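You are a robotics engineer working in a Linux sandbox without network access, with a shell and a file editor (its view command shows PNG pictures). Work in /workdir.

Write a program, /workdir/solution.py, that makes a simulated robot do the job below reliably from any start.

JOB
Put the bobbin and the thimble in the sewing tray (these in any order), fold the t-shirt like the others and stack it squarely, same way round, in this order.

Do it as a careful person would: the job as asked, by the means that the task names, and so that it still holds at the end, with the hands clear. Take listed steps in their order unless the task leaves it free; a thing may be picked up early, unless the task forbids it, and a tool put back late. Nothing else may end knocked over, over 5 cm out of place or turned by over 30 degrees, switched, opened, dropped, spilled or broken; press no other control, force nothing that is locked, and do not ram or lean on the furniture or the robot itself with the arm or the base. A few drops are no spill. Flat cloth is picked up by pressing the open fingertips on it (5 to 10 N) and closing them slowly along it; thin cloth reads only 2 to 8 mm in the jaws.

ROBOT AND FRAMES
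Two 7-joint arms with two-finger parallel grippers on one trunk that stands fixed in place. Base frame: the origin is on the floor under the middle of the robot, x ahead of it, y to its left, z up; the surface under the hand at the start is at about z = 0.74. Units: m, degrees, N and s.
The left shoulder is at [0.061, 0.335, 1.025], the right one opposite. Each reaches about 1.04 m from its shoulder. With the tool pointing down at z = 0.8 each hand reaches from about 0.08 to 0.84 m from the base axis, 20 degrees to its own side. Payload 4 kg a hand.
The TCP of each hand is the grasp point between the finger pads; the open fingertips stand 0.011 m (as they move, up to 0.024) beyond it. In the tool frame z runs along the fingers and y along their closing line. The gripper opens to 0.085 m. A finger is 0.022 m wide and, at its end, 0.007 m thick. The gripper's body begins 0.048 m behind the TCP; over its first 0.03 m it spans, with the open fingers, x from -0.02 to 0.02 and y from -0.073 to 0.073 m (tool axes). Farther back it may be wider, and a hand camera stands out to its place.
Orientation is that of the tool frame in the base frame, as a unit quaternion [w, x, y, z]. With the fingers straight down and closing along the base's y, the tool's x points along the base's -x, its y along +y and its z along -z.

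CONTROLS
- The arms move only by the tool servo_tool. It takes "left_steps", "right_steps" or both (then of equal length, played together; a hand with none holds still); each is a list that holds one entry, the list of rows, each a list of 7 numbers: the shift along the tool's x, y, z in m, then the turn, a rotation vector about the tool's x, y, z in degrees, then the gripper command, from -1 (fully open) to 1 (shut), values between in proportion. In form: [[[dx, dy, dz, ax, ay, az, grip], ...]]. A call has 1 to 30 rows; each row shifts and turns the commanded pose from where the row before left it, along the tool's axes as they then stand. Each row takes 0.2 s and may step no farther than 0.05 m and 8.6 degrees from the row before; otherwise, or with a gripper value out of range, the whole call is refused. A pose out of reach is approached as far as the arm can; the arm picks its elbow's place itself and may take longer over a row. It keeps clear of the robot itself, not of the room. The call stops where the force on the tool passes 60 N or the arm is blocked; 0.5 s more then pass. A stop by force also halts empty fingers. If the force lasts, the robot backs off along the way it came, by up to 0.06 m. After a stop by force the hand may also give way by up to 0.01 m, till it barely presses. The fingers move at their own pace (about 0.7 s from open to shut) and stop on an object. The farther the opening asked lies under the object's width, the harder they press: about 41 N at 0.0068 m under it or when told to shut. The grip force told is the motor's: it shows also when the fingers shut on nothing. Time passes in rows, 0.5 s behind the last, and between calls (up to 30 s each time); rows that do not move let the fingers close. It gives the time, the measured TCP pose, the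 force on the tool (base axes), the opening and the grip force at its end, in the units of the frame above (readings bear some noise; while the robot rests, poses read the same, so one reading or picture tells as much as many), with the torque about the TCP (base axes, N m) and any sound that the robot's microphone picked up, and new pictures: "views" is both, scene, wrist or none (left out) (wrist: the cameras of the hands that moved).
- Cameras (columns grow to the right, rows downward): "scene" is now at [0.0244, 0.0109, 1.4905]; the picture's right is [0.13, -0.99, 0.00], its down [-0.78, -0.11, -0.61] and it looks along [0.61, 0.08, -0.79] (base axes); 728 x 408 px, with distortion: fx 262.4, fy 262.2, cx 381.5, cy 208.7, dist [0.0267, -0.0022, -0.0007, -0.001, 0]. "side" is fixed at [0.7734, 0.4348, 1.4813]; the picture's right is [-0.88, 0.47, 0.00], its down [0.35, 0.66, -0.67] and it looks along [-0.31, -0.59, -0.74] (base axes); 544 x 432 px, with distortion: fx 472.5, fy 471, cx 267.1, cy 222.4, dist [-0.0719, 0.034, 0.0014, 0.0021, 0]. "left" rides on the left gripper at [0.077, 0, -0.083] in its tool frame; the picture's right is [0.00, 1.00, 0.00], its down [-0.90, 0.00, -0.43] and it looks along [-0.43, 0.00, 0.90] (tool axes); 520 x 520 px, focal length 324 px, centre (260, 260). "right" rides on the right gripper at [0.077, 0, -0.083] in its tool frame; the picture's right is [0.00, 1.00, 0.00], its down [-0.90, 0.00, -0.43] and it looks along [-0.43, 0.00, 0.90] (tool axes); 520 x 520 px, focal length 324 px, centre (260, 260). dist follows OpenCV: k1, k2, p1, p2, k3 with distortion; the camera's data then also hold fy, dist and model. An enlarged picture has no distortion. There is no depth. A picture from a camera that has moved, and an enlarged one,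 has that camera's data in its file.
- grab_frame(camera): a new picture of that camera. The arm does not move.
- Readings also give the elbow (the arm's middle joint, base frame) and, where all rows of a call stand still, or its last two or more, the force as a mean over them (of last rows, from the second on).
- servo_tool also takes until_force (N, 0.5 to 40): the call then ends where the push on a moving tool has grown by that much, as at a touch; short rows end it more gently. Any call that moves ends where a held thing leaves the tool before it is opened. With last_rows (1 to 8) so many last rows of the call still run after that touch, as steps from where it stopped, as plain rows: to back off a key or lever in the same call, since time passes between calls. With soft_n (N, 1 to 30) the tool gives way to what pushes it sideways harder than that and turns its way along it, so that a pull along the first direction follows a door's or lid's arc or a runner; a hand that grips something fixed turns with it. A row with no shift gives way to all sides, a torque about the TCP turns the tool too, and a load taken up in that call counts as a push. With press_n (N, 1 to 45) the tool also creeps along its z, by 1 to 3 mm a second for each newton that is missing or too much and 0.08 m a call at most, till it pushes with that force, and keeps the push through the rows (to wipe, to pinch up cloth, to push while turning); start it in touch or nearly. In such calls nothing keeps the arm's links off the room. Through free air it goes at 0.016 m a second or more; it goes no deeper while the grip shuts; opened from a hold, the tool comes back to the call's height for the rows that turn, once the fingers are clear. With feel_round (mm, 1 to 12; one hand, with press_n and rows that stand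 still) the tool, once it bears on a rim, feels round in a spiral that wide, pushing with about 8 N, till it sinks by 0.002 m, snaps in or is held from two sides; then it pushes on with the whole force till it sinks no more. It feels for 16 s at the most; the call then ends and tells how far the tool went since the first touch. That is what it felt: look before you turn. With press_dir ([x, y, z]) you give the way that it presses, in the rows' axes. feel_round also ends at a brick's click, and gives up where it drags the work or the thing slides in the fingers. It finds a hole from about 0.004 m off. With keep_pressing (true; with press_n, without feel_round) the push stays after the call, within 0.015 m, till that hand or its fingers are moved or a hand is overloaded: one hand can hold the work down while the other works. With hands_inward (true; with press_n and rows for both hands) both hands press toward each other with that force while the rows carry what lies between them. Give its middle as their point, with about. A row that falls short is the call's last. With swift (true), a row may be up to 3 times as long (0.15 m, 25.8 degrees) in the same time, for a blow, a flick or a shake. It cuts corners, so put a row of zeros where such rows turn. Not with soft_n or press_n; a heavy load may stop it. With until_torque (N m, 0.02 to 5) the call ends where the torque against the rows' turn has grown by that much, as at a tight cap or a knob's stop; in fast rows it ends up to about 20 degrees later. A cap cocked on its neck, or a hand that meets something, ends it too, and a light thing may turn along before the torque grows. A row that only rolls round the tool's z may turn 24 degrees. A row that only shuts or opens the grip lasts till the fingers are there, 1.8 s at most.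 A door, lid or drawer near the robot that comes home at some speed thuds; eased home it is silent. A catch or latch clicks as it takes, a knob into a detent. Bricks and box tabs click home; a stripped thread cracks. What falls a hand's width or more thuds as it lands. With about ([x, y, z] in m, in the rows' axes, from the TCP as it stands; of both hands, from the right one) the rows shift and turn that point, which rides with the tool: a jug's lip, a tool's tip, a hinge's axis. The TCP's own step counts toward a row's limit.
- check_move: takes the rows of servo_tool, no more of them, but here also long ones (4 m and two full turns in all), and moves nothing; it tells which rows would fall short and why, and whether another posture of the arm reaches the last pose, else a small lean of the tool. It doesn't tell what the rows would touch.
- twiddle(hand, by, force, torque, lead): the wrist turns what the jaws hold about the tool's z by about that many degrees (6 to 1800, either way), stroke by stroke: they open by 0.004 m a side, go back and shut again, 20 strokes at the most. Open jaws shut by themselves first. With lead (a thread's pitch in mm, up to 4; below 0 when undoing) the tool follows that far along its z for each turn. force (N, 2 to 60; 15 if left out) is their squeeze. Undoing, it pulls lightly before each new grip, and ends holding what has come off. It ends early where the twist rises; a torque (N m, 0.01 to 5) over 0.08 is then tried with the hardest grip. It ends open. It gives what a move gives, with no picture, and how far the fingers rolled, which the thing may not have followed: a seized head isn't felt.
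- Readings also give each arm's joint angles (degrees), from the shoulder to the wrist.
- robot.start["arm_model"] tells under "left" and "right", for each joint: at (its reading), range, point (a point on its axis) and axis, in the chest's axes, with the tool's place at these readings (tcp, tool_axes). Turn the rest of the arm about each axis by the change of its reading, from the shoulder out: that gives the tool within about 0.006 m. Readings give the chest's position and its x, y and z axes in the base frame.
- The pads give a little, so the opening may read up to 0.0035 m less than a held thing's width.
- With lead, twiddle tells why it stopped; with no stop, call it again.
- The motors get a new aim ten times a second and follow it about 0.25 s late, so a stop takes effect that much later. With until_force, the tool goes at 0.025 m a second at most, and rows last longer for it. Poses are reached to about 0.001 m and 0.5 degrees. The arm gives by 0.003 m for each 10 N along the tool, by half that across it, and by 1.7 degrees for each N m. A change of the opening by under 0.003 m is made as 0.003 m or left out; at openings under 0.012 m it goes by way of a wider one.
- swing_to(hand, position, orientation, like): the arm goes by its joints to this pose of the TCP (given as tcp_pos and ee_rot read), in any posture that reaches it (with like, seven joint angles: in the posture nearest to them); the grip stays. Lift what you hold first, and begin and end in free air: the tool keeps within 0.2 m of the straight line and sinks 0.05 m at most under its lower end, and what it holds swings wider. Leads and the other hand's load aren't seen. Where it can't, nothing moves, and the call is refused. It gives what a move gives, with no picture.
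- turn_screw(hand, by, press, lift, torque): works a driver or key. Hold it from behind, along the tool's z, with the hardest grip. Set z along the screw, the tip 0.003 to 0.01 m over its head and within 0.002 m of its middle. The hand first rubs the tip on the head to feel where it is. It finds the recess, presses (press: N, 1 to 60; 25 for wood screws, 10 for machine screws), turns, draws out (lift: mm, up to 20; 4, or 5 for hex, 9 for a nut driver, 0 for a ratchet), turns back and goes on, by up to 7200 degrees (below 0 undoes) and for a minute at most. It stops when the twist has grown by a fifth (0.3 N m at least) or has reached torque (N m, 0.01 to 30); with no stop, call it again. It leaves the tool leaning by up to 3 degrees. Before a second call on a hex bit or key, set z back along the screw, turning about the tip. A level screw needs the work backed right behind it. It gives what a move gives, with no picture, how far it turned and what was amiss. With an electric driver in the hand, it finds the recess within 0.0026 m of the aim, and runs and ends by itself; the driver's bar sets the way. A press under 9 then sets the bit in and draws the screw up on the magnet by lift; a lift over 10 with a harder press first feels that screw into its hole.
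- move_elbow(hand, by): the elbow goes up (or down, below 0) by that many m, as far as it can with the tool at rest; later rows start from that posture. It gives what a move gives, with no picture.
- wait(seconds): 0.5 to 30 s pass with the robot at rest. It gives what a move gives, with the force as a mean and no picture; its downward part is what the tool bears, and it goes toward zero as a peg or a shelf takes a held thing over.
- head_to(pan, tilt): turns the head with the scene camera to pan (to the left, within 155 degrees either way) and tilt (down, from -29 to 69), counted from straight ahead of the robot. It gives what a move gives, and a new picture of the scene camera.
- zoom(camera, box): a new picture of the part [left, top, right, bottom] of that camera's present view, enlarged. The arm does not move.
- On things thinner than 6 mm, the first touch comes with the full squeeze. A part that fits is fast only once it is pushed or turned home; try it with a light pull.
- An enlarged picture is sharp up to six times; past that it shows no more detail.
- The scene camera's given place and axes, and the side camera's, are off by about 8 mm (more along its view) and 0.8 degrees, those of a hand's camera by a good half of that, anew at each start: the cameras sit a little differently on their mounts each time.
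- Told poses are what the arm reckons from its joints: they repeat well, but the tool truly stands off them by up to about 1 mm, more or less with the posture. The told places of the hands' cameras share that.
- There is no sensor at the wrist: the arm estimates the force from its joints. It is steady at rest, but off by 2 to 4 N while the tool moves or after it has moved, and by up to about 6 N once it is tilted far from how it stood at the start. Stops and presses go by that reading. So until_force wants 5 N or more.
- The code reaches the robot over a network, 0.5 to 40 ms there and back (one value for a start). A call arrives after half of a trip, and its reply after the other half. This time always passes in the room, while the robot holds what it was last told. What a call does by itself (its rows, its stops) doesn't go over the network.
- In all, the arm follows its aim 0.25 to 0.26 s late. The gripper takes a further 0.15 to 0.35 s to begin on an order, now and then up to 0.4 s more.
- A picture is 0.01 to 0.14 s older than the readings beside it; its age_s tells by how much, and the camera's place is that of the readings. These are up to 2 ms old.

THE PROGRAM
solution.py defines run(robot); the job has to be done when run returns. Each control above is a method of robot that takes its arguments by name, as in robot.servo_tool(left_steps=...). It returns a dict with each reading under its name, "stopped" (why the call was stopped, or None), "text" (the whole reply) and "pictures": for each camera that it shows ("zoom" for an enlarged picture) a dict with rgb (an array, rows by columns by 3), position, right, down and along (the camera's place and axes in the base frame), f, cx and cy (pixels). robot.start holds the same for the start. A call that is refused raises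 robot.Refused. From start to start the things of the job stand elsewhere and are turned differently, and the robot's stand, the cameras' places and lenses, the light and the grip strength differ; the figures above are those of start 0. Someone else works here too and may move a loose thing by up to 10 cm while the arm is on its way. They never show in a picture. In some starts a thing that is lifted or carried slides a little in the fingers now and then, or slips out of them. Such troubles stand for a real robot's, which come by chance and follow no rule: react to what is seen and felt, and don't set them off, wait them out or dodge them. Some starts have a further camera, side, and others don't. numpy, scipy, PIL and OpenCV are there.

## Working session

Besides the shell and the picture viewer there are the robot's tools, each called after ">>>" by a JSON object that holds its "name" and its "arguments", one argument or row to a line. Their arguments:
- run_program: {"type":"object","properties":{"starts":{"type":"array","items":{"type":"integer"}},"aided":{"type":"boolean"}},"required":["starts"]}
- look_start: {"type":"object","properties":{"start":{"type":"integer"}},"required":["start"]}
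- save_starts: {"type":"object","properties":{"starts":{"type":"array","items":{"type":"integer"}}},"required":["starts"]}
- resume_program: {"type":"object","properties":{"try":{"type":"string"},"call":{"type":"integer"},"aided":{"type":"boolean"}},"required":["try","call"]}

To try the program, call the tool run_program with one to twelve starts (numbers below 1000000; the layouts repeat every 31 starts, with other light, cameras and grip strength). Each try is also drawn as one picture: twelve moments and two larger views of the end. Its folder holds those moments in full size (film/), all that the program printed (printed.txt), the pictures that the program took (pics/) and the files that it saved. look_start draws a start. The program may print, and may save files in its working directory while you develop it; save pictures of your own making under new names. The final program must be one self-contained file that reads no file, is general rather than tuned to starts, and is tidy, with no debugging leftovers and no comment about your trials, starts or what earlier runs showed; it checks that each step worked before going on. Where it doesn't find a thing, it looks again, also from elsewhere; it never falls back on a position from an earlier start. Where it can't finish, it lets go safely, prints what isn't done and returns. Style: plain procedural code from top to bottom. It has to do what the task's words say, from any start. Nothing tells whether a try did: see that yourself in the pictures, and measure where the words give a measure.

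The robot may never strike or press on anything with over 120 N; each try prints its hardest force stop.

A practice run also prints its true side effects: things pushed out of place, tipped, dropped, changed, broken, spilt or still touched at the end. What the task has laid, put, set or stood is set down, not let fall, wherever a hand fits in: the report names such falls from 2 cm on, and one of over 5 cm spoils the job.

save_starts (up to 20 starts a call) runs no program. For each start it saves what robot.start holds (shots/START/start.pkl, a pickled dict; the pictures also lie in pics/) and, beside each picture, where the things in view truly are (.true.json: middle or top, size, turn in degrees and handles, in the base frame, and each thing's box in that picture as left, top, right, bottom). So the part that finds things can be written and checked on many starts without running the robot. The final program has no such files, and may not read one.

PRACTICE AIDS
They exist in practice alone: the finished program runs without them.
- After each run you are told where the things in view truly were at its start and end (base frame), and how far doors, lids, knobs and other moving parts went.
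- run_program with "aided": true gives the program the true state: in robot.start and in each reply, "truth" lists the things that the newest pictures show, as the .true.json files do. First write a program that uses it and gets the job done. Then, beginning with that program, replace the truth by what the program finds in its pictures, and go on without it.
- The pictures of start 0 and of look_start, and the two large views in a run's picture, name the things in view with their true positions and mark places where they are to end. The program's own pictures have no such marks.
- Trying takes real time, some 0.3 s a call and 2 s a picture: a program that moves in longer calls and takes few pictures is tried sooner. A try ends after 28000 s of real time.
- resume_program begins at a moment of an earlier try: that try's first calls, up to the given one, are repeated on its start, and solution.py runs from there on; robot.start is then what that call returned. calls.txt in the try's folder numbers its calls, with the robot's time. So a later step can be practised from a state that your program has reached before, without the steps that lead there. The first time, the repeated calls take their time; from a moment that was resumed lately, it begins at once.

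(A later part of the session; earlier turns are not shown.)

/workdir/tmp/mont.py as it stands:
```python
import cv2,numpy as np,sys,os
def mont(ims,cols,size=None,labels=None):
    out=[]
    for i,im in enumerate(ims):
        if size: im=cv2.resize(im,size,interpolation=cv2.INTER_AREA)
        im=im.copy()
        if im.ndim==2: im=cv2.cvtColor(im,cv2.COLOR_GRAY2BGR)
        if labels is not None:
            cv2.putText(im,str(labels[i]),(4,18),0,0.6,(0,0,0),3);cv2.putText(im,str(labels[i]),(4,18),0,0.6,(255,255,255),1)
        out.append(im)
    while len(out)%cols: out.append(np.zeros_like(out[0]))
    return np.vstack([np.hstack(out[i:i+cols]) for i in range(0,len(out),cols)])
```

>>> {"name": "run_program", "arguments": {
  "starts": [945,946,947,948,949,950,951,952,953,954,955,956]
}}

```text
start 945: the program ran to its end; ended at 490 s after 191 calls; force stops 0; side effects: none; picture: runs/084_start945/film.png
truly, at the start (base frame, m): bobbin middle [0.532, -0.147, 0.759], turned 87.0 degrees; tee tray top [0.493, 0.007, 0.744], turned 69.0 degrees; thimble middle [0.569, -0.195, 0.751], turned 176.0 degrees; baby t-shirt middle [0.654, -0.212, 0.763], its own corners (two of the hem, then the upper outer ends) [[0.703, -0.268, 0.775], [0.552, -0.25, 0.742], [0.651, -0.115, 0.741], [0.724, -0.253, 0.767]], the middle of its top edge [0.714, -0.266, 0.742], 25% lying open; end cheek middle [0.555, 0.175, 0.771], turned 0.0 degrees; reel divider middle [0.517, 0.19, 0.771], turned 0.0 degrees; reel divider middle [0.593, 0.19, 0.771], turned 0.0 degrees; reel divider middle [0.631, 0.19, 0.771], turned 0.0 degrees; upright holder middle [0.612, 0.19, 0.747], turned 0.0 degrees; sewing tray middle [0.493, 0.007, 0.754], turned 69.0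 degrees; end cheek middle [0.669, 0.175, 0.771], turned 0.0 degrees; reel divider middle [0.707, 0.19, 0.771], turned 0.0 degrees; folded baby t-shirt middle [0.755, -0.47, 0.77], turned -84.0 degrees; folded baby t-shirt middle [0.765, -0.463, 0.75], turned -87.0 degrees; guide bar middle [0.486, 0.375, 0.764], turned -180.0 degrees; rod knob middle [0.517, 0.375, 0.759], turned -180.0 degrees
truly, at the end (base frame, m): bobbin middle [0.483, -0.017, 0.763], turned 141.0 degrees; tee tray top [0.493, 0.007, 0.744], turned 69.0 degrees; thimble middle [0.501, 0.032, 0.755], turned 95.0 degrees; baby t-shirt middle [0.756, -0.473, 0.794], its own corners (two of the hem, then the upper outer ends) [[0.827, -0.437, 0.786], [0.816, -0.503, 0.782], [0.76, -0.466, 0.805], [0.777, -0.5, 0.794]], the middle of its top edge [0.847, -0.468, 0.78], 29% lying open; guide bar middle [0.486, 0.375, 0.764], turned -180.0 degrees; rod knob middle [0.517, 0.375, 0.759], turned -180.0 degrees; reel rod middle [0.55, 0.378, 0.764], turned -180.0 degrees; rod holder middle [0.517, 0.375, 0.752], turned -90.0 degrees; reel divider middle [0.517, 0.19, 0.771], turned 0.0 degrees; end cheek middle [0.555, 0.175, 0.771], turned 0.0 degrees; dispenser board middle [0.681, 0.375, 0.75], turned -90.0 degrees; reel divider middle [0.593, 0.19, 0.771], turned 0.0 degrees

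start 946: the program ran to its end; ended at 460 s after 196 calls; force stops 0; side effects: none; picture: runs/084_start946/film.png
truly, at the start (base frame, m): bobbin middle [0.514, -0.158, 0.759], turned -38.0 degrees; tee tray top [0.582, -0.01, 0.744], turned 0.0 degrees; thimble middle [0.401, -0.143, 0.751], turned -120.0 degrees; baby t-shirt middle [0.677, -0.276, 0.763], its own corners (two of the hem, then the upper outer ends) [[0.743, -0.31, 0.775], [0.596, -0.347, 0.742], [0.64, -0.185, 0.741], [0.758, -0.288, 0.767]], the middle of its top edge [0.752, -0.304, 0.742], 25% lying open; folded baby t-shirt middle [0.544, -0.496, 0.77], turned -64.0 degrees; folded baby t-shirt middle [0.549, -0.484, 0.75], turned -67.0 degrees; reel divider middle [0.543, 0.14, 0.771], turned 0.0 degrees; end cheek middle [0.505, 0.125, 0.771], turned 0.0 degrees; reel divider middle [0.581, 0.14, 0.771], turned 0.0 degrees; end cheek middle [0.619, 0.125, 0.771], turned 0.0 degrees; reel divider middle [0.467, 0.14, 0.771], turned 0.0 degrees; sewing tray middle [0.582, -0.01, 0.754], turned 0.0 degrees; reel divider middle [0.657, 0.14, 0.771], turned 0.0 degrees; upright holder middle [0.562, 0.14, 0.747], turned 0.0 degrees; rod knob middle [0.468, 0.325, 0.759], turned -180.0 degrees; guide bar middle [0.436, 0.325, 0.764], turned -180.0 degrees
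truly, at the end (base frame, m): bobbin middle [0.556, -0.012, 0.763], turned -54.0 degrees; tee tray top [0.582, -0.01, 0.744], turned 0.0 degrees; thimble middle [0.609, -0.012, 0.755], turned -151.0 degrees; baby t-shirt middle [0.534, -0.496, 0.794], its own corners (two of the hem, then the upper outer ends) [[0.597, -0.438, 0.782], [0.624, -0.502, 0.79], [0.524, -0.495, 0.8], [0.545, -0.507, 0.786]], the middle of its top edge [0.604, -0.464, 0.792], 28% lying open; guide bar middle [0.436, 0.325, 0.764], turned -180.0 degrees; reel rod middle [0.5, 0.328, 0.764], turned -180.0 degrees; rod knob middle [0.468, 0.325, 0.759], turned -180.0 degrees; folded baby t-shirt middle [0.544, -0.496, 0.77], turned -64.0 degrees; rod holder middle [0.467, 0.325, 0.752], turned -90.0 degrees; folded baby t-shirt middle [0.549, -0.484, 0.75], turned -67.0 degrees; dispenser board middle [0.631, 0.325, 0.75], turned -90.0 degrees; reel divider middle [0.467, 0.14, 0.771], turned 0.0 degrees; end cheek middle [0.505, 0.125, 0.771], turned 0.0 degrees; reel divider middle [0.543, 0.14, 0.771], turned 0.0 degrees

start 947: the program ran to its end; ended at 476 s after 176 calls; force stops 0; side effects: none; picture: runs/084_start947/film.png
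truly, at the start (base frame, m): bobbin middle [0.43, 0.023, 0.759], turned -111.0 degrees; tee tray top [0.532, 0.14, 0.744], turned 0.0 degrees; thimble middle [0.346, -0.013, 0.751], turned 47.0 degrees; baby t-shirt middle [0.558, -0.14, 0.763], its own corners (two of the hem, then the upper outer ends) [[0.61, -0.193, 0.775], [0.458, -0.184, 0.742], [0.55, -0.043, 0.741], [0.631, -0.177, 0.767]], the middle of its top edge [0.621, -0.19, 0.742], 25% lying open; folded baby t-shirt middle [0.654, -0.332, 0.77], turned -62.0 degrees; reel divider middle [0.417, 0.29, 0.771], turned 0.0 degrees; end cheek middle [0.455, 0.275, 0.771], turned 0.0 degrees; folded baby t-shirt middle [0.658, -0.321, 0.75], turned -65.0 degrees; reel divider middle [0.493, 0.29, 0.771], turned 0.0 degrees; reel divider middle [0.531, 0.29, 0.771], turned 0.0 degrees; sewing tray middle [0.532, 0.14, 0.754], turned 0.0 degrees; upright holder middle [0.512, 0.29, 0.747], turned 0.0 degrees; end cheek middle [0.569, 0.275, 0.771], turned 0.0 degrees; reel divider middle [0.607, 0.29, 0.771], turned 0.0 degrees; guide bar middle [0.386, 0.475, 0.764], turned -180.0 degrees; rod knob middle [0.418, 0.475, 0.759], turned -180.0 degrees
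truly, at the end (base frame, m): bobbin middle [0.505, 0.14, 0.763], turned -80.0 degrees; tee tray top [0.532, 0.14, 0.744], turned 0.0 degrees; thimble middle [0.559, 0.14, 0.755], turned 93.0 degrees; baby t-shirt middle [0.635, -0.343, 0.793], its own corners (two of the hem, then the upper outer ends) [[0.695, -0.281, 0.786], [0.724, -0.337, 0.787], [0.623, -0.324, 0.797], [0.647, -0.336, 0.785]], the middle of its top edge [0.717, -0.307, 0.786], 27% lying open; guide bar middle [0.386, 0.475, 0.764], turned -180.0 degrees; rod knob middle [0.418, 0.475, 0.759], turned -180.0 degrees; reel rod middle [0.45, 0.478, 0.764], turned -180.0 degrees; rod holder middle [0.417, 0.475, 0.752], turned -90.0 degrees; reel divider middle [0.417, 0.29, 0.771], turned 0.0 degrees; end cheek middle [0.455, 0.275, 0.771], turned 0.0 degrees; reel divider middle [0.493, 0.29, 0.771], turned 0.0 degrees; reel divider middle [0.531, 0.29, 0.771], turned 0.0 degrees; dispenser board middle [0.581, 0.475, 0.75], turned -90.0 degrees; upright holder middle [0.512, 0.29, 0.747], turned 0.0 degrees; end cheek middle [0.569, 0.275, 0.771], turned 0.0 degrees; folded baby t-shirt middle [0.654, -0.332, 0.77], turned -62.0 degrees

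start 948: the program ran to its end; ended at 581 s after 204 calls; force stops 0; side effects: none; picture: runs/084_start948/film.png
truly, at the start (base frame, m): bobbin middle [0.451, -0.216, 0.759], turned -38.0 degrees; tee tray top [0.46, 0.06, 0.744], turned -146.0 degrees; thimble middle [0.482, -0.108, 0.751], turned 141.0 degrees; baby t-shirt middle [0.607, -0.162, 0.763], its own corners (two of the hem, then the upper outer ends) [[0.668, -0.203, 0.775], [0.518, -0.225, 0.742], [0.58, -0.069, 0.741], [0.685, -0.184, 0.767]], the middle of its top edge [0.679, -0.199, 0.742], 25% lying open; sewing tray middle [0.46, 0.06, 0.754], turned -146.0 degrees; folded baby t-shirt middle [0.544, -0.389, 0.77], turned -100.0 degrees; end cheek middle [0.455, 0.225, 0.771], turned 0.0 degrees; folded baby t-shirt middle [0.553, -0.394, 0.75], turned -103.0 degrees; reel divider middle [0.417, 0.24, 0.771], turned 0.0 degrees; reel divider middle [0.493, 0.24, 0.771], turned 0.0 degrees; reel divider middle [0.531, 0.24, 0.771], turned 0.0 degrees; end cheek middle [0.569, 0.225, 0.771], turned 0.0 degrees; upright holder middle [0.512, 0.24, 0.747], turned 0.0 degrees; reel divider middle [0.607, 0.24, 0.771], turned 0.0 degrees
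truly, at the end (base frame, m): bobbin middle [0.44, 0.044, 0.763], turned -34.0 degrees; tee tray top [0.46, 0.06, 0.744], turned -146.0 degrees; thimble middle [0.486, 0.076, 0.755], turned 144.0 degrees; baby t-shirt middle [0.541, -0.381, 0.794], its own corners (two of the hem, then the upper outer ends) [[0.633, -0.372, 0.79], [0.621, -0.431, 0.793], [0.531, -0.358, 0.799], [0.562, -0.417, 0.791]], the middle of its top edge [0.623, -0.398, 0.797], 26% lying open; guide bar middle [0.386, 0.425, 0.764], turned -180.0 degrees; rod knob middle [0.417, 0.425, 0.759], turned -180.0 degrees; reel rod middle [0.45, 0.428, 0.764], turned -180.0 degrees; rod holder middle [0.417, 0.425, 0.752], turned -90.0 degrees; folded baby t-shirt middle [0.544, -0.389, 0.77], turned -100.0 degrees; reel divider middle [0.417, 0.24, 0.771], turned 0.0 degrees; folded baby t-shirt middle [0.553, -0.394, 0.75], turned -103.0 degrees; end cheek middle [0.455, 0.225, 0.771], turned 0.0 degrees; dispenser board middle [0.581, 0.425, 0.75], turned -90.0 degrees; reel divider middle [0.493, 0.24, 0.771], turned 0.0 degrees; reel divider middle [0.531, 0.24, 0.771], turned 0.0 degrees; upright holder middle [0.512, 0.24, 0.747], turned 0.0 degrees

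start 949: the program ran to its end; ended at 439 s after 175 calls; force stops 0; side effects: none; picture: runs/084_start949/film.png
truly, at the start (base frame, m): bobbin middle [0.47, -0.067, 0.759], turned 98.0 degrees; tee tray top [0.482, 0.09, 0.744], turned 0.0 degrees; thimble middle [0.314, 0.005, 0.751], turned -105.0 degrees; baby t-shirt middle [0.557, -0.185, 0.763], its own corners (two of the hem, then the upper outer ends) [[0.61, -0.237, 0.775], [0.458, -0.23, 0.742], [0.548, -0.088, 0.741], [0.63, -0.22, 0.767]], the middle of its top edge [0.621, -0.234, 0.742], 25% lying open; sewing tray middle [0.482, 0.09, 0.754], turned 0.0 degrees; reel divider middle [0.443, 0.24, 0.771], turned 0.0 degrees; end cheek middle [0.405, 0.225, 0.771], turned 0.0 degrees; reel divider middle [0.481, 0.24, 0.771], turned 0.0 degrees; end cheek middle [0.519, 0.225, 0.771], turned 0.0 degrees; reel divider middle [0.367, 0.24, 0.771], turned 0.0 degrees; reel divider middle [0.557, 0.24, 0.771], turned 0.0 degrees; upright holder middle [0.462, 0.24, 0.747], turned 0.0 degrees; folded baby t-shirt middle [0.453, -0.436, 0.77], turned -92.0 degrees; folded baby t-shirt middle [0.461, -0.436, 0.75], turned -95.0 degrees
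truly, at the end (base frame, m): bobbin middle [0.458, 0.096, 0.763], turned 148.0 degrees; tee tray top [0.482, 0.09, 0.744], turned 0.0 degrees; thimble middle [0.509, 0.09, 0.755], turned -61.0 degrees; baby t-shirt middle [0.454, -0.435, 0.795], its own corners (two of the hem, then the upper outer ends) [[0.538, -0.378, 0.778], [0.549, -0.44, 0.784], [0.426, -0.412, 0.8], [0.442, -0.461, 0.789]], the middle of its top edge [0.517, -0.442, 0.818], 26% lying open; reel rod middle [0.4, 0.428, 0.764], turned -180.0 degrees; folded baby t-shirt middle [0.453, -0.436, 0.77], turned -92.0 degrees; guide bar middle [0.336, 0.425, 0.764], turned -180.0 degrees; rod knob middle [0.367, 0.425, 0.759], turned -180.0 degrees; rod holder middle [0.367, 0.425, 0.752], turned -90.0 degrees; folded baby t-shirt middle [0.461, -0.436, 0.75], turned -95.0 degrees; dispenser board middle [0.531, 0.425, 0.75], turned -90.0 degrees; reel divider middle [0.367, 0.24, 0.771], turned 0.0 degrees; reel divider middle [0.443, 0.24, 0.771], turned 0.0 degrees; end cheek middle [0.405, 0.225, 0.771], turned 0.0 degrees; reel divider middle [0.481, 0.24, 0.771], turned 0.0 degrees; upright holder middle [0.462, 0.24, 0.747], turned 0.0 degrees

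start 950: the program ran to its end; ended at 31 s after 14 calls; force stops 0; side effects: none; picture: runs/084_start950/film.png
truly, at the start (base frame, m): bobbin middle [0.319, -0.24, 0.759], turned 73.0 degrees; tee tray top [0.482, 0.09, 0.744], turned 0.0 degrees; thimble middle [0.449, -0.155, 0.751], turned -93.0 degrees; baby t-shirt middle [0.54, -0.131, 0.763], its own corners (two of the hem, then the upper outer ends) [[0.599, -0.176, 0.775], [0.448, -0.187, 0.742], [0.52, -0.036, 0.741], [0.618, -0.157, 0.767]], the middle of its top edge [0.61, -0.172, 0.742], 25% lying open; folded baby t-shirt middle [0.452, -0.389, 0.77], turned -75.0 degrees; folded baby t-shirt middle [0.46, -0.378, 0.75], turned -78.0 degrees; sewing tray middle [0.482, 0.09, 0.754], turned 0.0 degrees; end cheek middle [0.519, 0.225, 0.771], turned 0.0 degrees; reel divider middle [0.557, 0.24, 0.771], turned 0.0 degrees; reel divider middle [0.481, 0.24, 0.771], turned 0.0 degrees; reel divider middle [0.443, 0.24, 0.771], turned 0.0 degrees; end cheek middle [0.405, 0.225, 0.771], turned 0.0 degrees; upright holder middle [0.462, 0.24, 0.747], turned 0.0 degrees; reel divider middle [0.367, 0.24, 0.771], turned 0.0 degrees
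truly, at the end (base frame, m): bobbin middle [0.319, -0.24, 0.759], turned 73.0 degrees; tee tray top [0.482, 0.09, 0.744], turned 0.0 degrees; thimble middle [0.449, -0.155, 0.751], turned -93.0 degrees; baby t-shirt middle [0.54, -0.131, 0.763], its own corners (two of the hem, then the upper outer ends) [[0.599, -0.176, 0.775], [0.448, -0.187, 0.742], [0.52, -0.036, 0.741], [0.618, -0.157, 0.767]], the middle of its top edge [0.61, -0.172, 0.742], 25% lying open; reel rod middle [0.4, 0.428, 0.764], turned -180.0 degrees; guide bar middle [0.336, 0.425, 0.764], turned -180.0 degrees; rod knob middle [0.367, 0.425, 0.759], turned -180.0 degrees; folded baby t-shirt middle [0.452, -0.389, 0.77], turned -75.0 degrees; rod holder middle [0.367, 0.425, 0.752], turned -90.0 degrees; folded baby t-shirt middle [0.46, -0.378, 0.75], turned -78.0 degrees; dispenser board middle [0.531, 0.425, 0.75], turned -90.0 degrees; reel divider middle [0.367, 0.24, 0.771], turned 0.0 degrees; reel divider middle [0.443, 0.24, 0.771], turned 0.0 degrees; end cheek middle [0.405, 0.225, 0.771], turned 0.0 degrees; reel divider middle [0.481, 0.24, 0.771], turned 0.0 degrees; upright holder middle [0.462, 0.24, 0.747], turned 0.0 degrees
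Stopped, as the arms found no clear way. Not done: put the bobbin and the thimble in the tray; fold the t-shirt; stack it squarely.

start 951: the program ran to its end; ended at 449 s after 177 calls; force stops 0; side effects: none; picture: runs/084_start951/film.png
truly, at the start (base frame, m): bobbin middle [0.373, -0.018, 0.759], turned -72.0 degrees; tee tray top [0.482, 0.09, 0.744], turned 0.0 degrees; thimble middle [0.292, -0.212, 0.751], turned -24.0 degrees; baby t-shirt middle [0.571, -0.199, 0.763], its own corners (two of the hem, then the upper outer ends) [[0.602, -0.266, 0.775], [0.462, -0.206, 0.742], [0.596, -0.105, 0.741], [0.627, -0.258, 0.767]], the middle of its top edge [0.613, -0.267, 0.742], 25% lying open; sewing tray middle [0.482, 0.09, 0.754], turned 0.0 degrees; reel divider middle [0.443, 0.24, 0.771], turned 0.0 degrees; end cheek middle [0.405, 0.225, 0.771], turned 0.0 degrees; reel divider middle [0.481, 0.24, 0.771], turned 0.0 degrees; end cheek middle [0.519, 0.225, 0.771], turned 0.0 degrees; reel divider middle [0.367, 0.24, 0.771], turned 0.0 degrees; reel divider middle [0.557, 0.24, 0.771], turned 0.0 degrees; upright holder middle [0.462, 0.24, 0.747], turned 0.0 degrees; folded baby t-shirt middle [0.533, -0.379, 0.77], turned -116.0 degrees; folded baby t-shirt middle [0.542, -0.382, 0.75], turned -118.0 degrees; rod knob middle [0.368, 0.425, 0.759], turned -180.0 degrees
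truly, at the end (base frame, m): bobbin middle [0.46, 0.101, 0.763], turned -24.0 degrees; tee tray top [0.486, 0.102, 0.744], turned -1.0 degrees; thimble middle [0.513, 0.101, 0.755], turned 36.0 degrees; baby t-shirt middle [0.533, -0.382, 0.793], its own corners (two of the hem, then the upper outer ends) [[0.605, -0.375, 0.782], [0.568, -0.47, 0.789], [0.531, -0.372, 0.795], [0.511, -0.392, 0.788]], the middle of its top edge [0.613, -0.422, 0.78], 29% lying open; reel rod middle [0.4, 0.428, 0.764], turned -180.0 degrees; guide bar middle [0.336, 0.425, 0.764], turned -180.0 degrees; rod knob middle [0.368, 0.425, 0.759], turned -180.0 degrees; rod holder middle [0.367, 0.425, 0.752], turned -90.0 degrees; folded baby t-shirt middle [0.534, -0.379, 0.77], turned -116.0 degrees; dispenser board middle [0.531, 0.425, 0.75], turned -90.0 degrees; folded baby t-shirt middle [0.542, -0.382, 0.75], turned -118.0 degrees; reel divider middle [0.367, 0.24, 0.771], turned 0.0 degrees; reel divider middle [0.443, 0.24, 0.771], turned 0.0 degrees; end cheek middle [0.405, 0.225, 0.771], turned 0.0 degrees; reel divider middle [0.481, 0.24, 0.771], turned 0.0 degrees; upright holder middle [0.462, 0.24, 0.747], turned 0.0 degrees

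start 952: the program ran to its end; ended at 420 s after 174 calls; force stops 0; side effects: none; picture: runs/084_start952/film.png
truly, at the start (base frame, m): bobbin middle [0.503, -0.214, 0.759], turned -82.0 degrees; tee tray top [0.632, 0.04, 0.744], turned 0.0 degrees; thimble middle [0.487, -0.042, 0.751], turned 37.0 degrees; baby t-shirt middle [0.743, -0.249, 0.763], its own corners (two of the hem, then the upper outer ends) [[0.774, -0.316, 0.775], [0.635, -0.257, 0.742], [0.768, -0.155, 0.741], [0.799, -0.308, 0.767]], the middle of its top edge [0.786, -0.317, 0.742], 25% lying open; end cheek middle [0.555, 0.175, 0.771], turned 0.0 degrees; reel divider middle [0.517, 0.19, 0.771], turned 0.0 degrees; reel divider middle [0.593, 0.19, 0.771], turned 0.0 degrees; reel divider middle [0.631, 0.19, 0.771], turned 0.0 degrees; sewing tray middle [0.632, 0.04, 0.754], turned 0.0 degrees; upright holder middle [0.612, 0.19, 0.747], turned 0.0 degrees; end cheek middle [0.669, 0.175, 0.771], turned 0.0 degrees; folded baby t-shirt middle [0.56, -0.446, 0.77], turned -62.0 degrees; reel divider middle [0.707, 0.19, 0.771], turned 0.0 degrees; folded baby t-shirt middle [0.565, -0.435, 0.75], turned -64.0 degrees; guide bar middle [0.486, 0.375, 0.764], turned -180.0 degrees; rod knob middle [0.517, 0.375, 0.759], turned -180.0 degrees
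truly, at the end (base frame, m): bobbin middle [0.607, 0.042, 0.763], turned -92.0 degrees; tee tray top [0.632, 0.04, 0.744], turned 0.0 degrees; thimble middle [0.662, 0.04, 0.755], turned 81.0 degrees; baby t-shirt middle [0.546, -0.448, 0.793], its own corners (two of the hem, then the upper outer ends) [[0.598, -0.355, 0.788], [0.618, -0.448, 0.782], [0.516, -0.444, 0.796], [0.575, -0.456, 0.796]], the middle of its top edge [0.624, -0.407, 0.795], 28% lying open; guide bar middle [0.486, 0.375, 0.764], turned -180.0 degrees; rod knob middle [0.517, 0.375, 0.759], turned -180.0 degrees; folded baby t-shirt middle [0.56, -0.446, 0.77], turned -62.0 degrees; reel rod middle [0.55, 0.378, 0.764], turned -180.0 degrees; rod holder middle [0.517, 0.375, 0.752], turned -90.0 degrees; folded baby t-shirt middle [0.565, -0.435, 0.75], turned -64.0 degrees; reel divider middle [0.517, 0.19, 0.771], turned 0.0 degrees; end cheek middle [0.555, 0.175, 0.771], turned 0.0 degrees; dispenser board middle [0.681, 0.375, 0.75], turned -90.0 degrees; reel divider middle [0.593, 0.19, 0.771], turned 0.0 degrees

start 953: the program ran to its end; ended at 514 s after 189 calls; force stops 0; side effects: none; picture: runs/084_start953/film.png
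truly, at the start (base frame, m): bobbin middle [0.505, -0.071, 0.759], turned 177.0 degrees; tee tray top [0.514, 0.072, 0.744], turned -19.0 degrees; thimble middle [0.439, -0.172, 0.751], turned 119.0 degrees; baby t-shirt middle [0.731, -0.208, 0.763], its own corners (two of the hem, then the upper outer ends) [[0.793, -0.248, 0.775], [0.644, -0.273, 0.742], [0.702, -0.115, 0.741], [0.81, -0.228, 0.767]], the middle of its top edge [0.803, -0.243, 0.742], 25% lying open; sewing tray middle [0.514, 0.072, 0.754], turned -19.0 degrees; reel divider middle [0.517, 0.24, 0.771], turned 0.0 degrees; end cheek middle [0.555, 0.225, 0.771], turned 0.0 degrees; reel divider middle [0.593, 0.24, 0.771], turned 0.0 degrees; reel divider middle [0.631, 0.24, 0.771], turned 0.0 degrees; upright holder middle [0.612, 0.24, 0.747], turned 0.0 degrees; end cheek middle [0.669, 0.225, 0.771], turned 0.0 degrees; reel divider middle [0.707, 0.24, 0.771], turned 0.0 degrees; folded baby t-shirt middle [0.667, -0.395, 0.77], turned -121.0 degrees; folded baby t-shirt middle [0.675, -0.395, 0.75], turned -124.0 degrees; guide bar middle [0.486, 0.425, 0.764], turned -180.0 degrees; rod knob middle [0.518, 0.425, 0.759], turned -180.0 degrees
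truly, at the end (base frame, m): bobbin middle [0.542, 0.062, 0.763], turned -172.0 degrees; tee tray top [0.514, 0.072, 0.744], turned -19.0 degrees; thimble middle [0.488, 0.08, 0.755], turned 70.0 degrees; baby t-shirt middle [0.658, -0.393, 0.794], its own corners (two of the hem, then the upper outer ends) [[0.736, -0.396, 0.792], [0.686, -0.485, 0.783], [0.666, -0.367, 0.796], [0.66, -0.414, 0.786]], the middle of its top edge [0.732, -0.441, 0.782], 29% lying open; guide bar middle [0.486, 0.425, 0.764], turned -180.0 degrees; rod knob middle [0.518, 0.425, 0.759], turned -180.0 degrees; reel rod middle [0.55, 0.428, 0.764], turned -180.0 degrees; rod holder middle [0.517, 0.425, 0.752], turned -90.0 degrees; reel divider middle [0.517, 0.24, 0.771], turned 0.0 degrees; end cheek middle [0.555, 0.225, 0.771], turned 0.0 degrees; folded baby t-shirt middle [0.667, -0.395, 0.77], turned -121.0 degrees; reel divider middle [0.593, 0.24, 0.771], turned 0.0 degrees; folded baby t-shirt middle [0.675, -0.395, 0.75], turned -124.0 degrees; dispenser board middle [0.681, 0.425, 0.75], turned -90.0 degrees; reel divider middle [0.631, 0.24, 0.771], turned 0.0 degrees; upright holder middle [0.612, 0.24, 0.747], turned 0.0 degrees

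start 954: the program ran to its end; ended at 456 s after 177 calls; force stops 0; side effects: none; picture: runs/084_start954/film.png
truly, at the start (base frame, m): bobbin middle [0.526, -0.02, 0.759], turned 74.0 degrees; tee tray top [0.482, 0.09, 0.744], turned 0.0 degrees; thimble middle [0.277, -0.133, 0.751], turned -174.0 degrees; baby t-shirt middle [0.555, -0.17, 0.763], its own corners (two of the hem, then the upper outer ends) [[0.618, -0.208, 0.775], [0.469, -0.237, 0.742], [0.524, -0.078, 0.741], [0.634, -0.188, 0.767]], the middle of its top edge [0.628, -0.203, 0.742], 25% lying open; folded baby t-shirt middle [0.621, -0.421, 0.77], turned -85.0 degrees; folded baby t-shirt middle [0.631, -0.414, 0.75], turned -88.0 degrees; reel divider middle [0.443, 0.24, 0.771], turned 0.0 degrees; end cheek middle [0.405, 0.225, 0.771], turned 0.0 degrees; sewing tray middle [0.482, 0.09, 0.754], turned 0.0 degrees; reel divider middle [0.481, 0.24, 0.771], turned 0.0 degrees; end cheek middle [0.519, 0.225, 0.771], turned 0.0 degrees; reel divider middle [0.367, 0.24, 0.771], turned 0.0 degrees; upright holder middle [0.462, 0.24, 0.747], turned 0.0 degrees; reel divider middle [0.557, 0.24, 0.771], turned 0.0 degrees; rod knob middle [0.368, 0.425, 0.759], turned -180.0 degrees; guide bar middle [0.336, 0.425, 0.764], turned -180.0 degrees
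truly, at the end (base frame, m): bobbin middle [0.509, 0.089, 0.763], turned 103.0 degrees; tee tray top [0.482, 0.09, 0.744], turned 0.0 degrees; thimble middle [0.454, 0.088, 0.755], turned -113.0 degrees; baby t-shirt middle [0.598, -0.424, 0.792], its own corners (two of the hem, then the upper outer ends) [[0.681, -0.38, 0.782], [0.683, -0.463, 0.792], [0.586, -0.406, 0.792], [0.598, -0.455, 0.789]], the middle of its top edge [0.684, -0.428, 0.787], 28% lying open; reel rod middle [0.4, 0.428, 0.764], turned -180.0 degrees; guide bar middle [0.336, 0.425, 0.764], turned -180.0 degrees; rod knob middle [0.368, 0.425, 0.759], turned -180.0 degrees; rod holder middle [0.367, 0.425, 0.752], turned -90.0 degrees; dispenser board middle [0.531, 0.425, 0.75], turned -90.0 degrees; reel divider middle [0.367, 0.24, 0.771], turned 0.0 degrees; reel divider middle [0.443, 0.24, 0.771], turned 0.0 degrees; end cheek middle [0.405, 0.225, 0.771], turned 0.0 degrees; reel divider middle [0.481, 0.24, 0.771], turned 0.0 degrees; folded baby t-shirt middle [0.621, -0.421, 0.77], turned -85.0 degrees; upright holder middle [0.462, 0.24, 0.747], turned 0.0 degrees; end cheek middle [0.519, 0.225, 0.771], turned 0.0 degrees

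start 955: the program ran to its end; ended at 543 s after 207 calls; force stops 0; side effects: none; picture: runs/084_start955/film.png
truly, at the start (base frame, m): bobbin middle [0.509, 0.111, 0.759], turned 71.0 degrees; tee tray top [0.632, 0.14, 0.744], turned 0.0 degrees; thimble middle [0.559, -0.156, 0.751], turned -14.0 degrees; baby t-shirt middle [0.706, -0.128, 0.763], its own corners (two of the hem, then the upper outer ends) [[0.765, -0.172, 0.775], [0.614, -0.186, 0.742], [0.683, -0.033, 0.741], [0.783, -0.153, 0.767]], the middle of its top edge [0.776, -0.167, 0.742], 25% lying open; folded baby t-shirt middle [0.58, -0.339, 0.77], turned -66.0 degrees; folded baby t-shirt middle [0.586, -0.327, 0.75], turned -68.0 degrees; reel divider middle [0.517, 0.29, 0.771], turned 0.0 degrees; end cheek middle [0.555, 0.275, 0.771], turned 0.0 degrees; reel divider middle [0.593, 0.29, 0.771], turned 0.0 degrees; reel divider middle [0.631, 0.29, 0.771], turned 0.0 degrees; sewing tray middle [0.632, 0.14, 0.754], turned 0.0 degrees; upright holder middle [0.612, 0.29, 0.747], turned 0.0 degrees; end cheek middle [0.669, 0.275, 0.771], turned 0.0 degrees; guide bar middle [0.485, 0.475, 0.764], turned -180.0 degrees; reel divider middle [0.707, 0.29, 0.771], turned 0.0 degrees; rod knob middle [0.517, 0.475, 0.759], turned -180.0 degrees
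truly, at the end (base frame, m): bobbin middle [0.606, 0.141, 0.763], turned 136.0 degrees; tee tray top [0.632, 0.14, 0.744], turned 0.0 degrees; thimble middle [0.66, 0.14, 0.755], turned 45.0 degrees; baby t-shirt middle [0.551, -0.353, 0.792], its own corners (two of the hem, then the upper outer ends) [[0.606, -0.3, 0.79], [0.639, -0.346, 0.787], [0.54, -0.346, 0.8], [0.543, -0.362, 0.788]], the middle of its top edge [0.641, -0.321, 0.782], 29% lying open; guide bar middle [0.485, 0.475, 0.764], turned -180.0 degrees; rod knob middle [0.517, 0.475, 0.759], turned -180.0 degrees; rod holder middle [0.517, 0.475, 0.752], turned -90.0 degrees; folded baby t-shirt middle [0.581, -0.339, 0.77], turned -66.0 degrees; reel rod middle [0.549, 0.478, 0.764], turned -180.0 degrees; reel divider middle [0.517, 0.29, 0.771], turned 0.0 degrees; folded baby t-shirt middle [0.586, -0.327, 0.75], turned -68.0 degrees; end cheek middle [0.555, 0.275, 0.771], turned 0.0 degrees; reel divider middle [0.593, 0.29, 0.771], turned 0.0 degrees; reel divider middle [0.631, 0.29, 0.771], turned 0.0 degrees; upright holder middle [0.612, 0.29, 0.747], turned 0.0 degrees; dispenser board middle [0.681, 0.475, 0.75], turned -90.0 degrees

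start 956: the program ran to its end; ended at 548 s after 189 calls; force stops 0; side effects: none; picture: runs/084_start956/film.png
truly, at the start (base frame, m): bobbin middle [0.392, 0.112, 0.759], turned 57.0 degrees; tee tray top [0.532, 0.14, 0.744], turned 0.0 degrees; thimble middle [0.526, 0.027, 0.751], turned -56.0 degrees; baby t-shirt middle [0.612, -0.065, 0.763], its own corners (two of the hem, then the upper outer ends) [[0.678, -0.099, 0.775], [0.531, -0.138, 0.742], [0.575, 0.025, 0.741], [0.693, -0.078, 0.767]], the middle of its top edge [0.688, -0.093, 0.742], 25% lying open; reel divider middle [0.493, 0.29, 0.771], turned 0.0 degrees; end cheek middle [0.455, 0.275, 0.771], turned 0.0 degrees; reel divider middle [0.531, 0.29, 0.771], turned 0.0 degrees; end cheek middle [0.569, 0.275, 0.771], turned 0.0 degrees; reel divider middle [0.417, 0.29, 0.771], turned 0.0 degrees; upright holder middle [0.512, 0.29, 0.747], turned 0.0 degrees; sewing tray middle [0.532, 0.14, 0.754], turned 0.0 degrees; reel divider middle [0.607, 0.29, 0.771], turned 0.0 degrees; rod knob middle [0.417, 0.475, 0.759], turned -180.0 degrees; guide bar middle [0.385, 0.475, 0.764], turned -180.0 degrees; dispenser board middle [0.581, 0.475, 0.75], turned -90.0 degrees; rod holder middle [0.417, 0.475, 0.752], turned -90.0 degrees
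truly, at the end (base frame, m): bobbin middle [0.506, 0.141, 0.763], turned 117.0 degrees; tee tray top [0.532, 0.14, 0.744], turned 0.0 degrees; thimble middle [0.56, 0.141, 0.755], turned -26.0 degrees; baby t-shirt middle [0.491, -0.345, 0.793], its own corners (two of the hem, then the upper outer ends) [[0.535, -0.266, 0.782], [0.567, -0.31, 0.789], [0.481, -0.341, 0.792], [0.496, -0.366, 0.792]], the middle of its top edge [0.569, -0.307, 0.791], 27% lying open; guide bar middle [0.385, 0.475, 0.764], turned -180.0 degrees; rod knob middle [0.417, 0.475, 0.759], turned -180.0 degrees; reel rod middle [0.449, 0.478, 0.764], turned -180.0 degrees; folded baby t-shirt middle [0.504, -0.337, 0.77], turned -52.0 degrees; rod holder middle [0.417, 0.475, 0.752], turned -90.0 degrees; folded baby t-shirt middle [0.507, -0.329, 0.75], turned -54.0 degrees; reel divider middle [0.417, 0.29, 0.771], turned 0.0 degrees; end cheek middle [0.455, 0.275, 0.771], turned 0.0 degrees; reel divider middle [0.493, 0.29, 0.771], turned 0.0 degrees; reel divider middle [0.531, 0.29, 0.771], turned 0.0 degrees; dispenser board middle [0.581, 0.475, 0.75], turned -90.0 degrees; upright holder middle [0.512, 0.29, 0.747], turned 0.0 degrees
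```

```bash
cd /workdir; python3 tmp/meas.py 084 all 330 4; cat runs/084_start950/calls.txt | cut -c1-330; ls runs/084_start950/pics
```

```text
945 pile [163. 156.] beyond left,right,fold,collar mm [ 4. 11.  2. 19.] turn 0 size [172. 163.]
946 pile [164. 158.] beyond left,right,fold,collar mm [ 7.  6.  6. 14.] turn -5 size [169. 168.]
947 pile [163. 157.] beyond left,right,fold,collar mm [-3.  7. 17.  4.] turn -1 size [170. 154.]
948 pile [166. 158.] beyond left,right,fold,collar mm [ 4.  0.  1. 18.] turn 1 size [168. 154.]
949 pile [164. 159.] beyond left,right,fold,collar mm [ 2.  3. -3. 34.] turn 3 size [185. 158.]
950 no pile
951 pile [165. 159.] beyond left,right,fold,collar mm [ 2. 10. -1. 27.] turn 2 size [171. 164.]
952 pile [165. 159.] beyond left,right,fold,collar mm [ 6.  3. 10.  8.] turn 2 size [169. 162.]
953 pile [163. 158.] beyond left,right,fold,collar mm [ 4.  4.  7. 19.] turn 1 size [169. 160.]
954 pile [165. 158.] beyond left,right,fold,collar mm [ 6. 10. 21.  3.] turn -3 size [176. 161.]
955 pile [164. 159.] beyond left,right,fold,collar mm [ 3.  5. 30.  4.] turn 1 size [183. 158.]
956 pile [164. 158.] beyond left,right,fold,collar mm [ 4.  7. 14.  6.] turn -2 size [168. 160.]
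1 2.2 s servo_tool
2 3.0 s servo_tool
3 3.8 s servo_tool
4 4.5 s servo_tool
5 5.7 s servo_tool
6 6.5 s servo_tool
7 7.5 s servo_tool
8 8.2 s servo_tool
9 9.0 s servo_tool
10 10.9 s servo_tool
11 19.1 s swing_to
12 21.0 s swing_to
13 29.6 s swing_to
14 31.4 s swing_to
000_left.json
000_left.png
000_right.json
000_right.png
000_scene.json
000_scene.png
000_side.json
000_side.png
```

View /workdir/tmp/a.png

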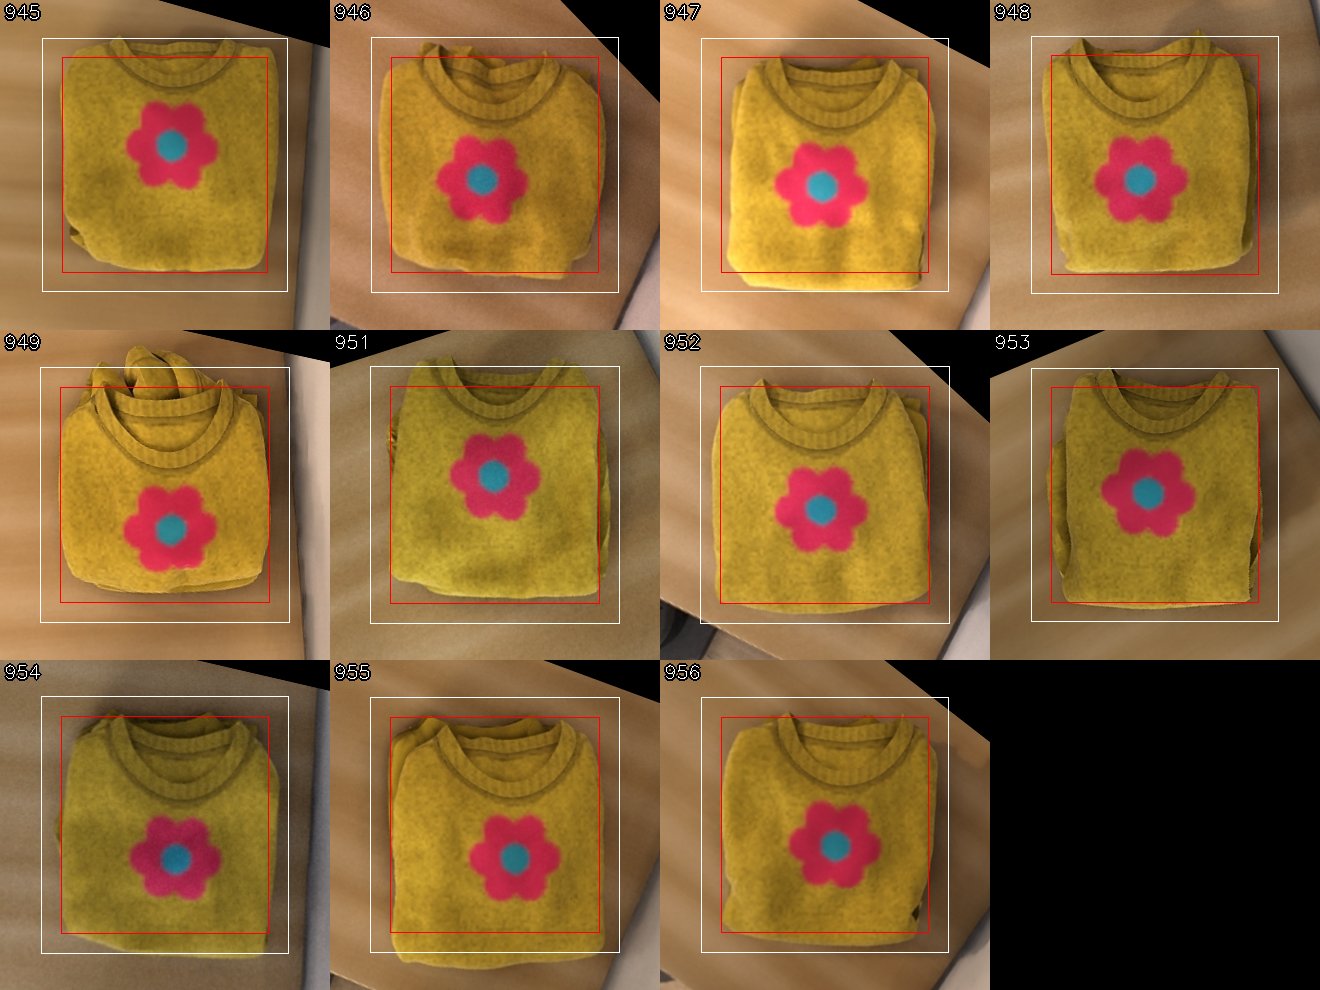

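```bash
cd /workdir && python3 tmp/meas.py 082 all 330 4 | cut -c1-100; cat tmp/seq.py | head -30; python3 tmp/seq.py 084 949,955,954,947 220 6; ls runs/084_start955/film runs/084_start955/pics | tr '\n' ' ' | cut -c1-1500
```

```text
870 pile [165. 158.] beyond left,right,fold,collar mm [ 4.  1.  5. 13.] turn 0 size [170. 158.]
876 pile [164. 157.] beyond left,right,fold,collar mm [ 6.  3. 19. 10.] turn -4 size [174. 159.]
879 pile [164. 158.] beyond left,right,fold,collar mm [ 5.  3. 12. 12.] turn -6 size [174. 161.]
886 pile [165. 158.] beyond left,right,fold,collar mm [15. 14.  6. 32.] turn None size None
891 pile [164. 158.] beyond left,right,fold,collar mm [ 5. 11. 14. 24.] turn -9 size [176. 158.]
892 pile [166. 158.] beyond left,right,fold,collar mm [ 2. -1. 14. 10.] turn 0 size [170. 152.]
893 pile [165. 158.] beyond left,right,fold,collar mm [ 5.  3. 19.  4.] turn -2 size [175. 158.]
894 pile [164. 158.] beyond left,right,fold,collar mm [ 3.  8. 17.  7.] turn 2 size [170. 157.]
895 pile [165. 158.] beyond left,right,fold,collar mm [ 3.  3. 16. 11.] turn -5 size [171. 157.]
897 pile [166. 159.] beyond left,right,fold,collar mm [ 4.  5. 12. 18.] turn 0 size [170. 164.]
899 pile [165. 159.] beyond left,right,fold,collar mm [ 6.  6.  8. 18.] turn 2 size [155. 175.]
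935 pile [163. 157.] beyond left,right,fold,collar mm [10. 20.  5. 26.] turn 4 size [173. 179.]
import sys; sys.path.insert(0,'/workdir/tmp')
from meas import *
# seq.py run starts size : the pictures of the shirt phase, raw, cropped
n=int(sys.argv[3]);ims=[];lab=[];K=int(sys.argv[4])
for s in sys.argv[2].split(','):
    fs=files(f'/workdir/runs/{sys.argv[1]}_start{s}');S.state.update(mount={},casts={})
    vs=[load(f) for f in fs];c0=aim(vs[-1])
    keep=[f for f,v in zip(fs,vs) if S.norm(aim(v)-c0)>0.06][::-1][::2][:K][::-1]+[fs[-1]]
    for f in keep: ims.append(cv2.resize(cv2.imread(f)[20:380,80:440],(n,n),interpolation=cv2.INTER_AREA));lab.append(s+' '+f.split('/')[-1][:3])
cv2.imwrite('/workdir/tmp/a.png',mont(ims,K+1,None,lab))
runs/084_start955/film: 00_0s.png 01_36s.png 02_57s.png 03_90s.png 04_107s.png 05_137s.png 06_163s.png 07_222s.png 08_272s.png 09_373s.png 10_445s.png 11_543s.png  runs/084_start955/pics: 000_left.json 000_left.png 000_right.json 000_right.png 000_scene.json 000_scene.png 000_side.json 000_side.png 005_left.json 005_left.png 008_left.json 008_left.png 012_left.json 012_left.png 016_right.json 016_right.png 017_scene.json 017_scene.png 020_right.json 020_right.png 024_right.json 024_right.png 028_right.json 028_right.png 032_right.json 032_right.png 036_right.json 036_right.png 040_left.json 040_left.png 051_left.json 051_left.png 054_left.json 054_left.png 065_right.json 065_right.png 069_left.json 069_left.png 081_left.json 081_left.png 085_right.json 085_right.png 089_right.json 089_right.png 115_right.json 115_right.png 117_right.json 117_right.png 138_right.json 138_right.png 140_right.json 140_right.png 153_right.json 153_right.png 155_right.json 155_right.png 176_right.json 176_right.png 179_right.json 179_right.png 182_right.json 182_right.png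 185_right.json 185_right.png 196_right.json 196_right.png 199_right.json 199_right.png 239_right.json 239_right.png 242_right.json 242_right.png 
```

View /workdir/tmp/a.png

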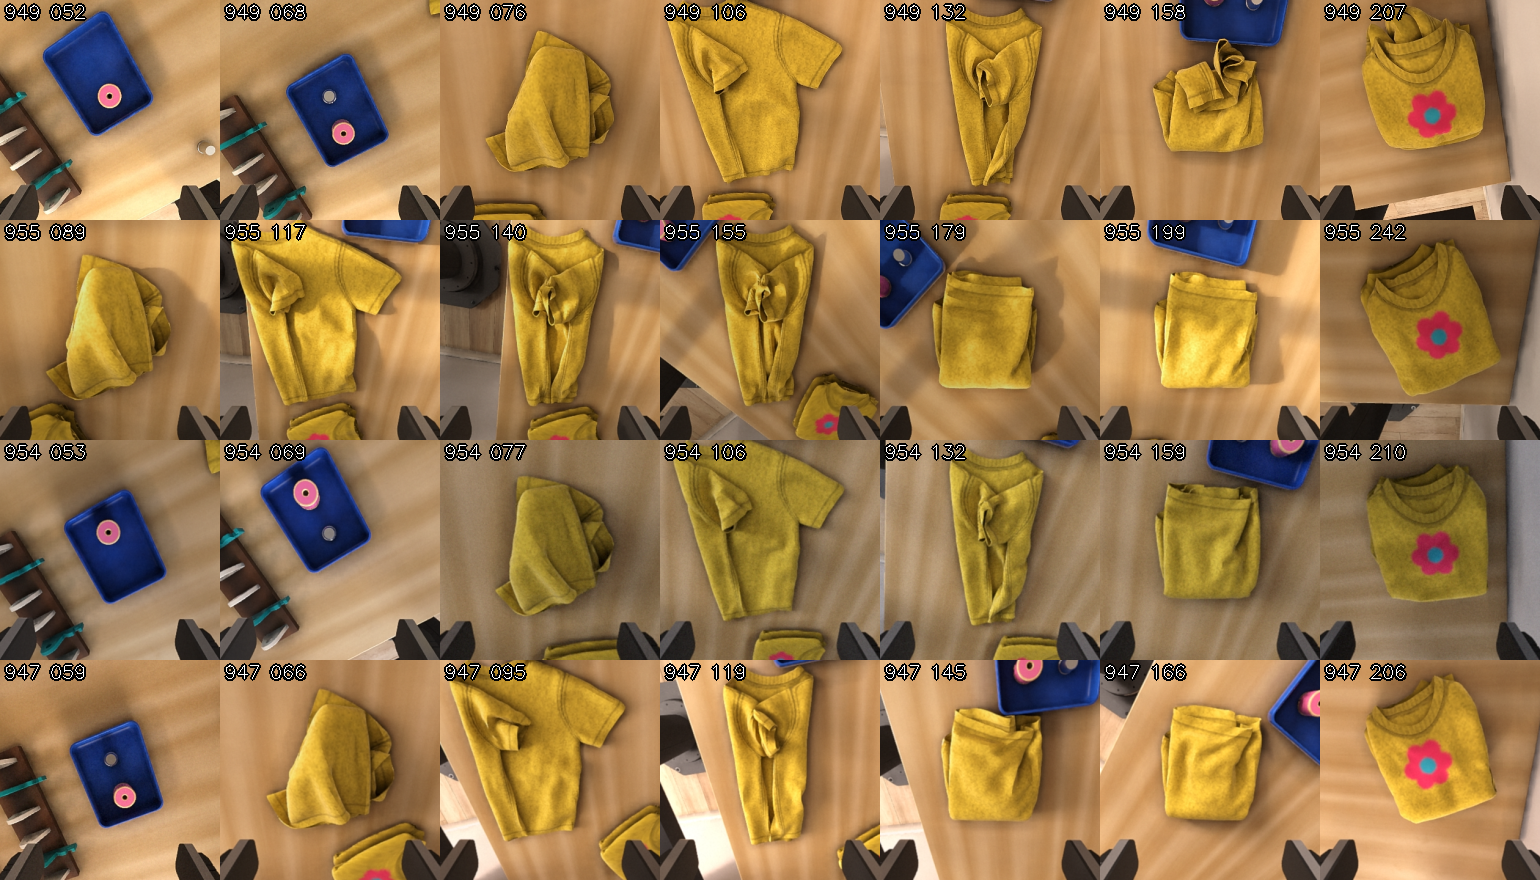

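```bash
cd /workdir && python3 -c "
from PIL import Image
d='runs/084_start950/pics/'
ims=[Image.open(d+'000_%s.png'%c).convert('RGB') for c in ('scene','left','right')]
ims=[i.resize((int(i.width*400/i.height),400)) for i in ims]
o=Image.new('RGB',(sum(i.width for i in ims),400));x=0
for i in ims:o.paste(i,(x,0));x+=i.width
o.save('tmp/b.png')"
```

```text
(no output)
```

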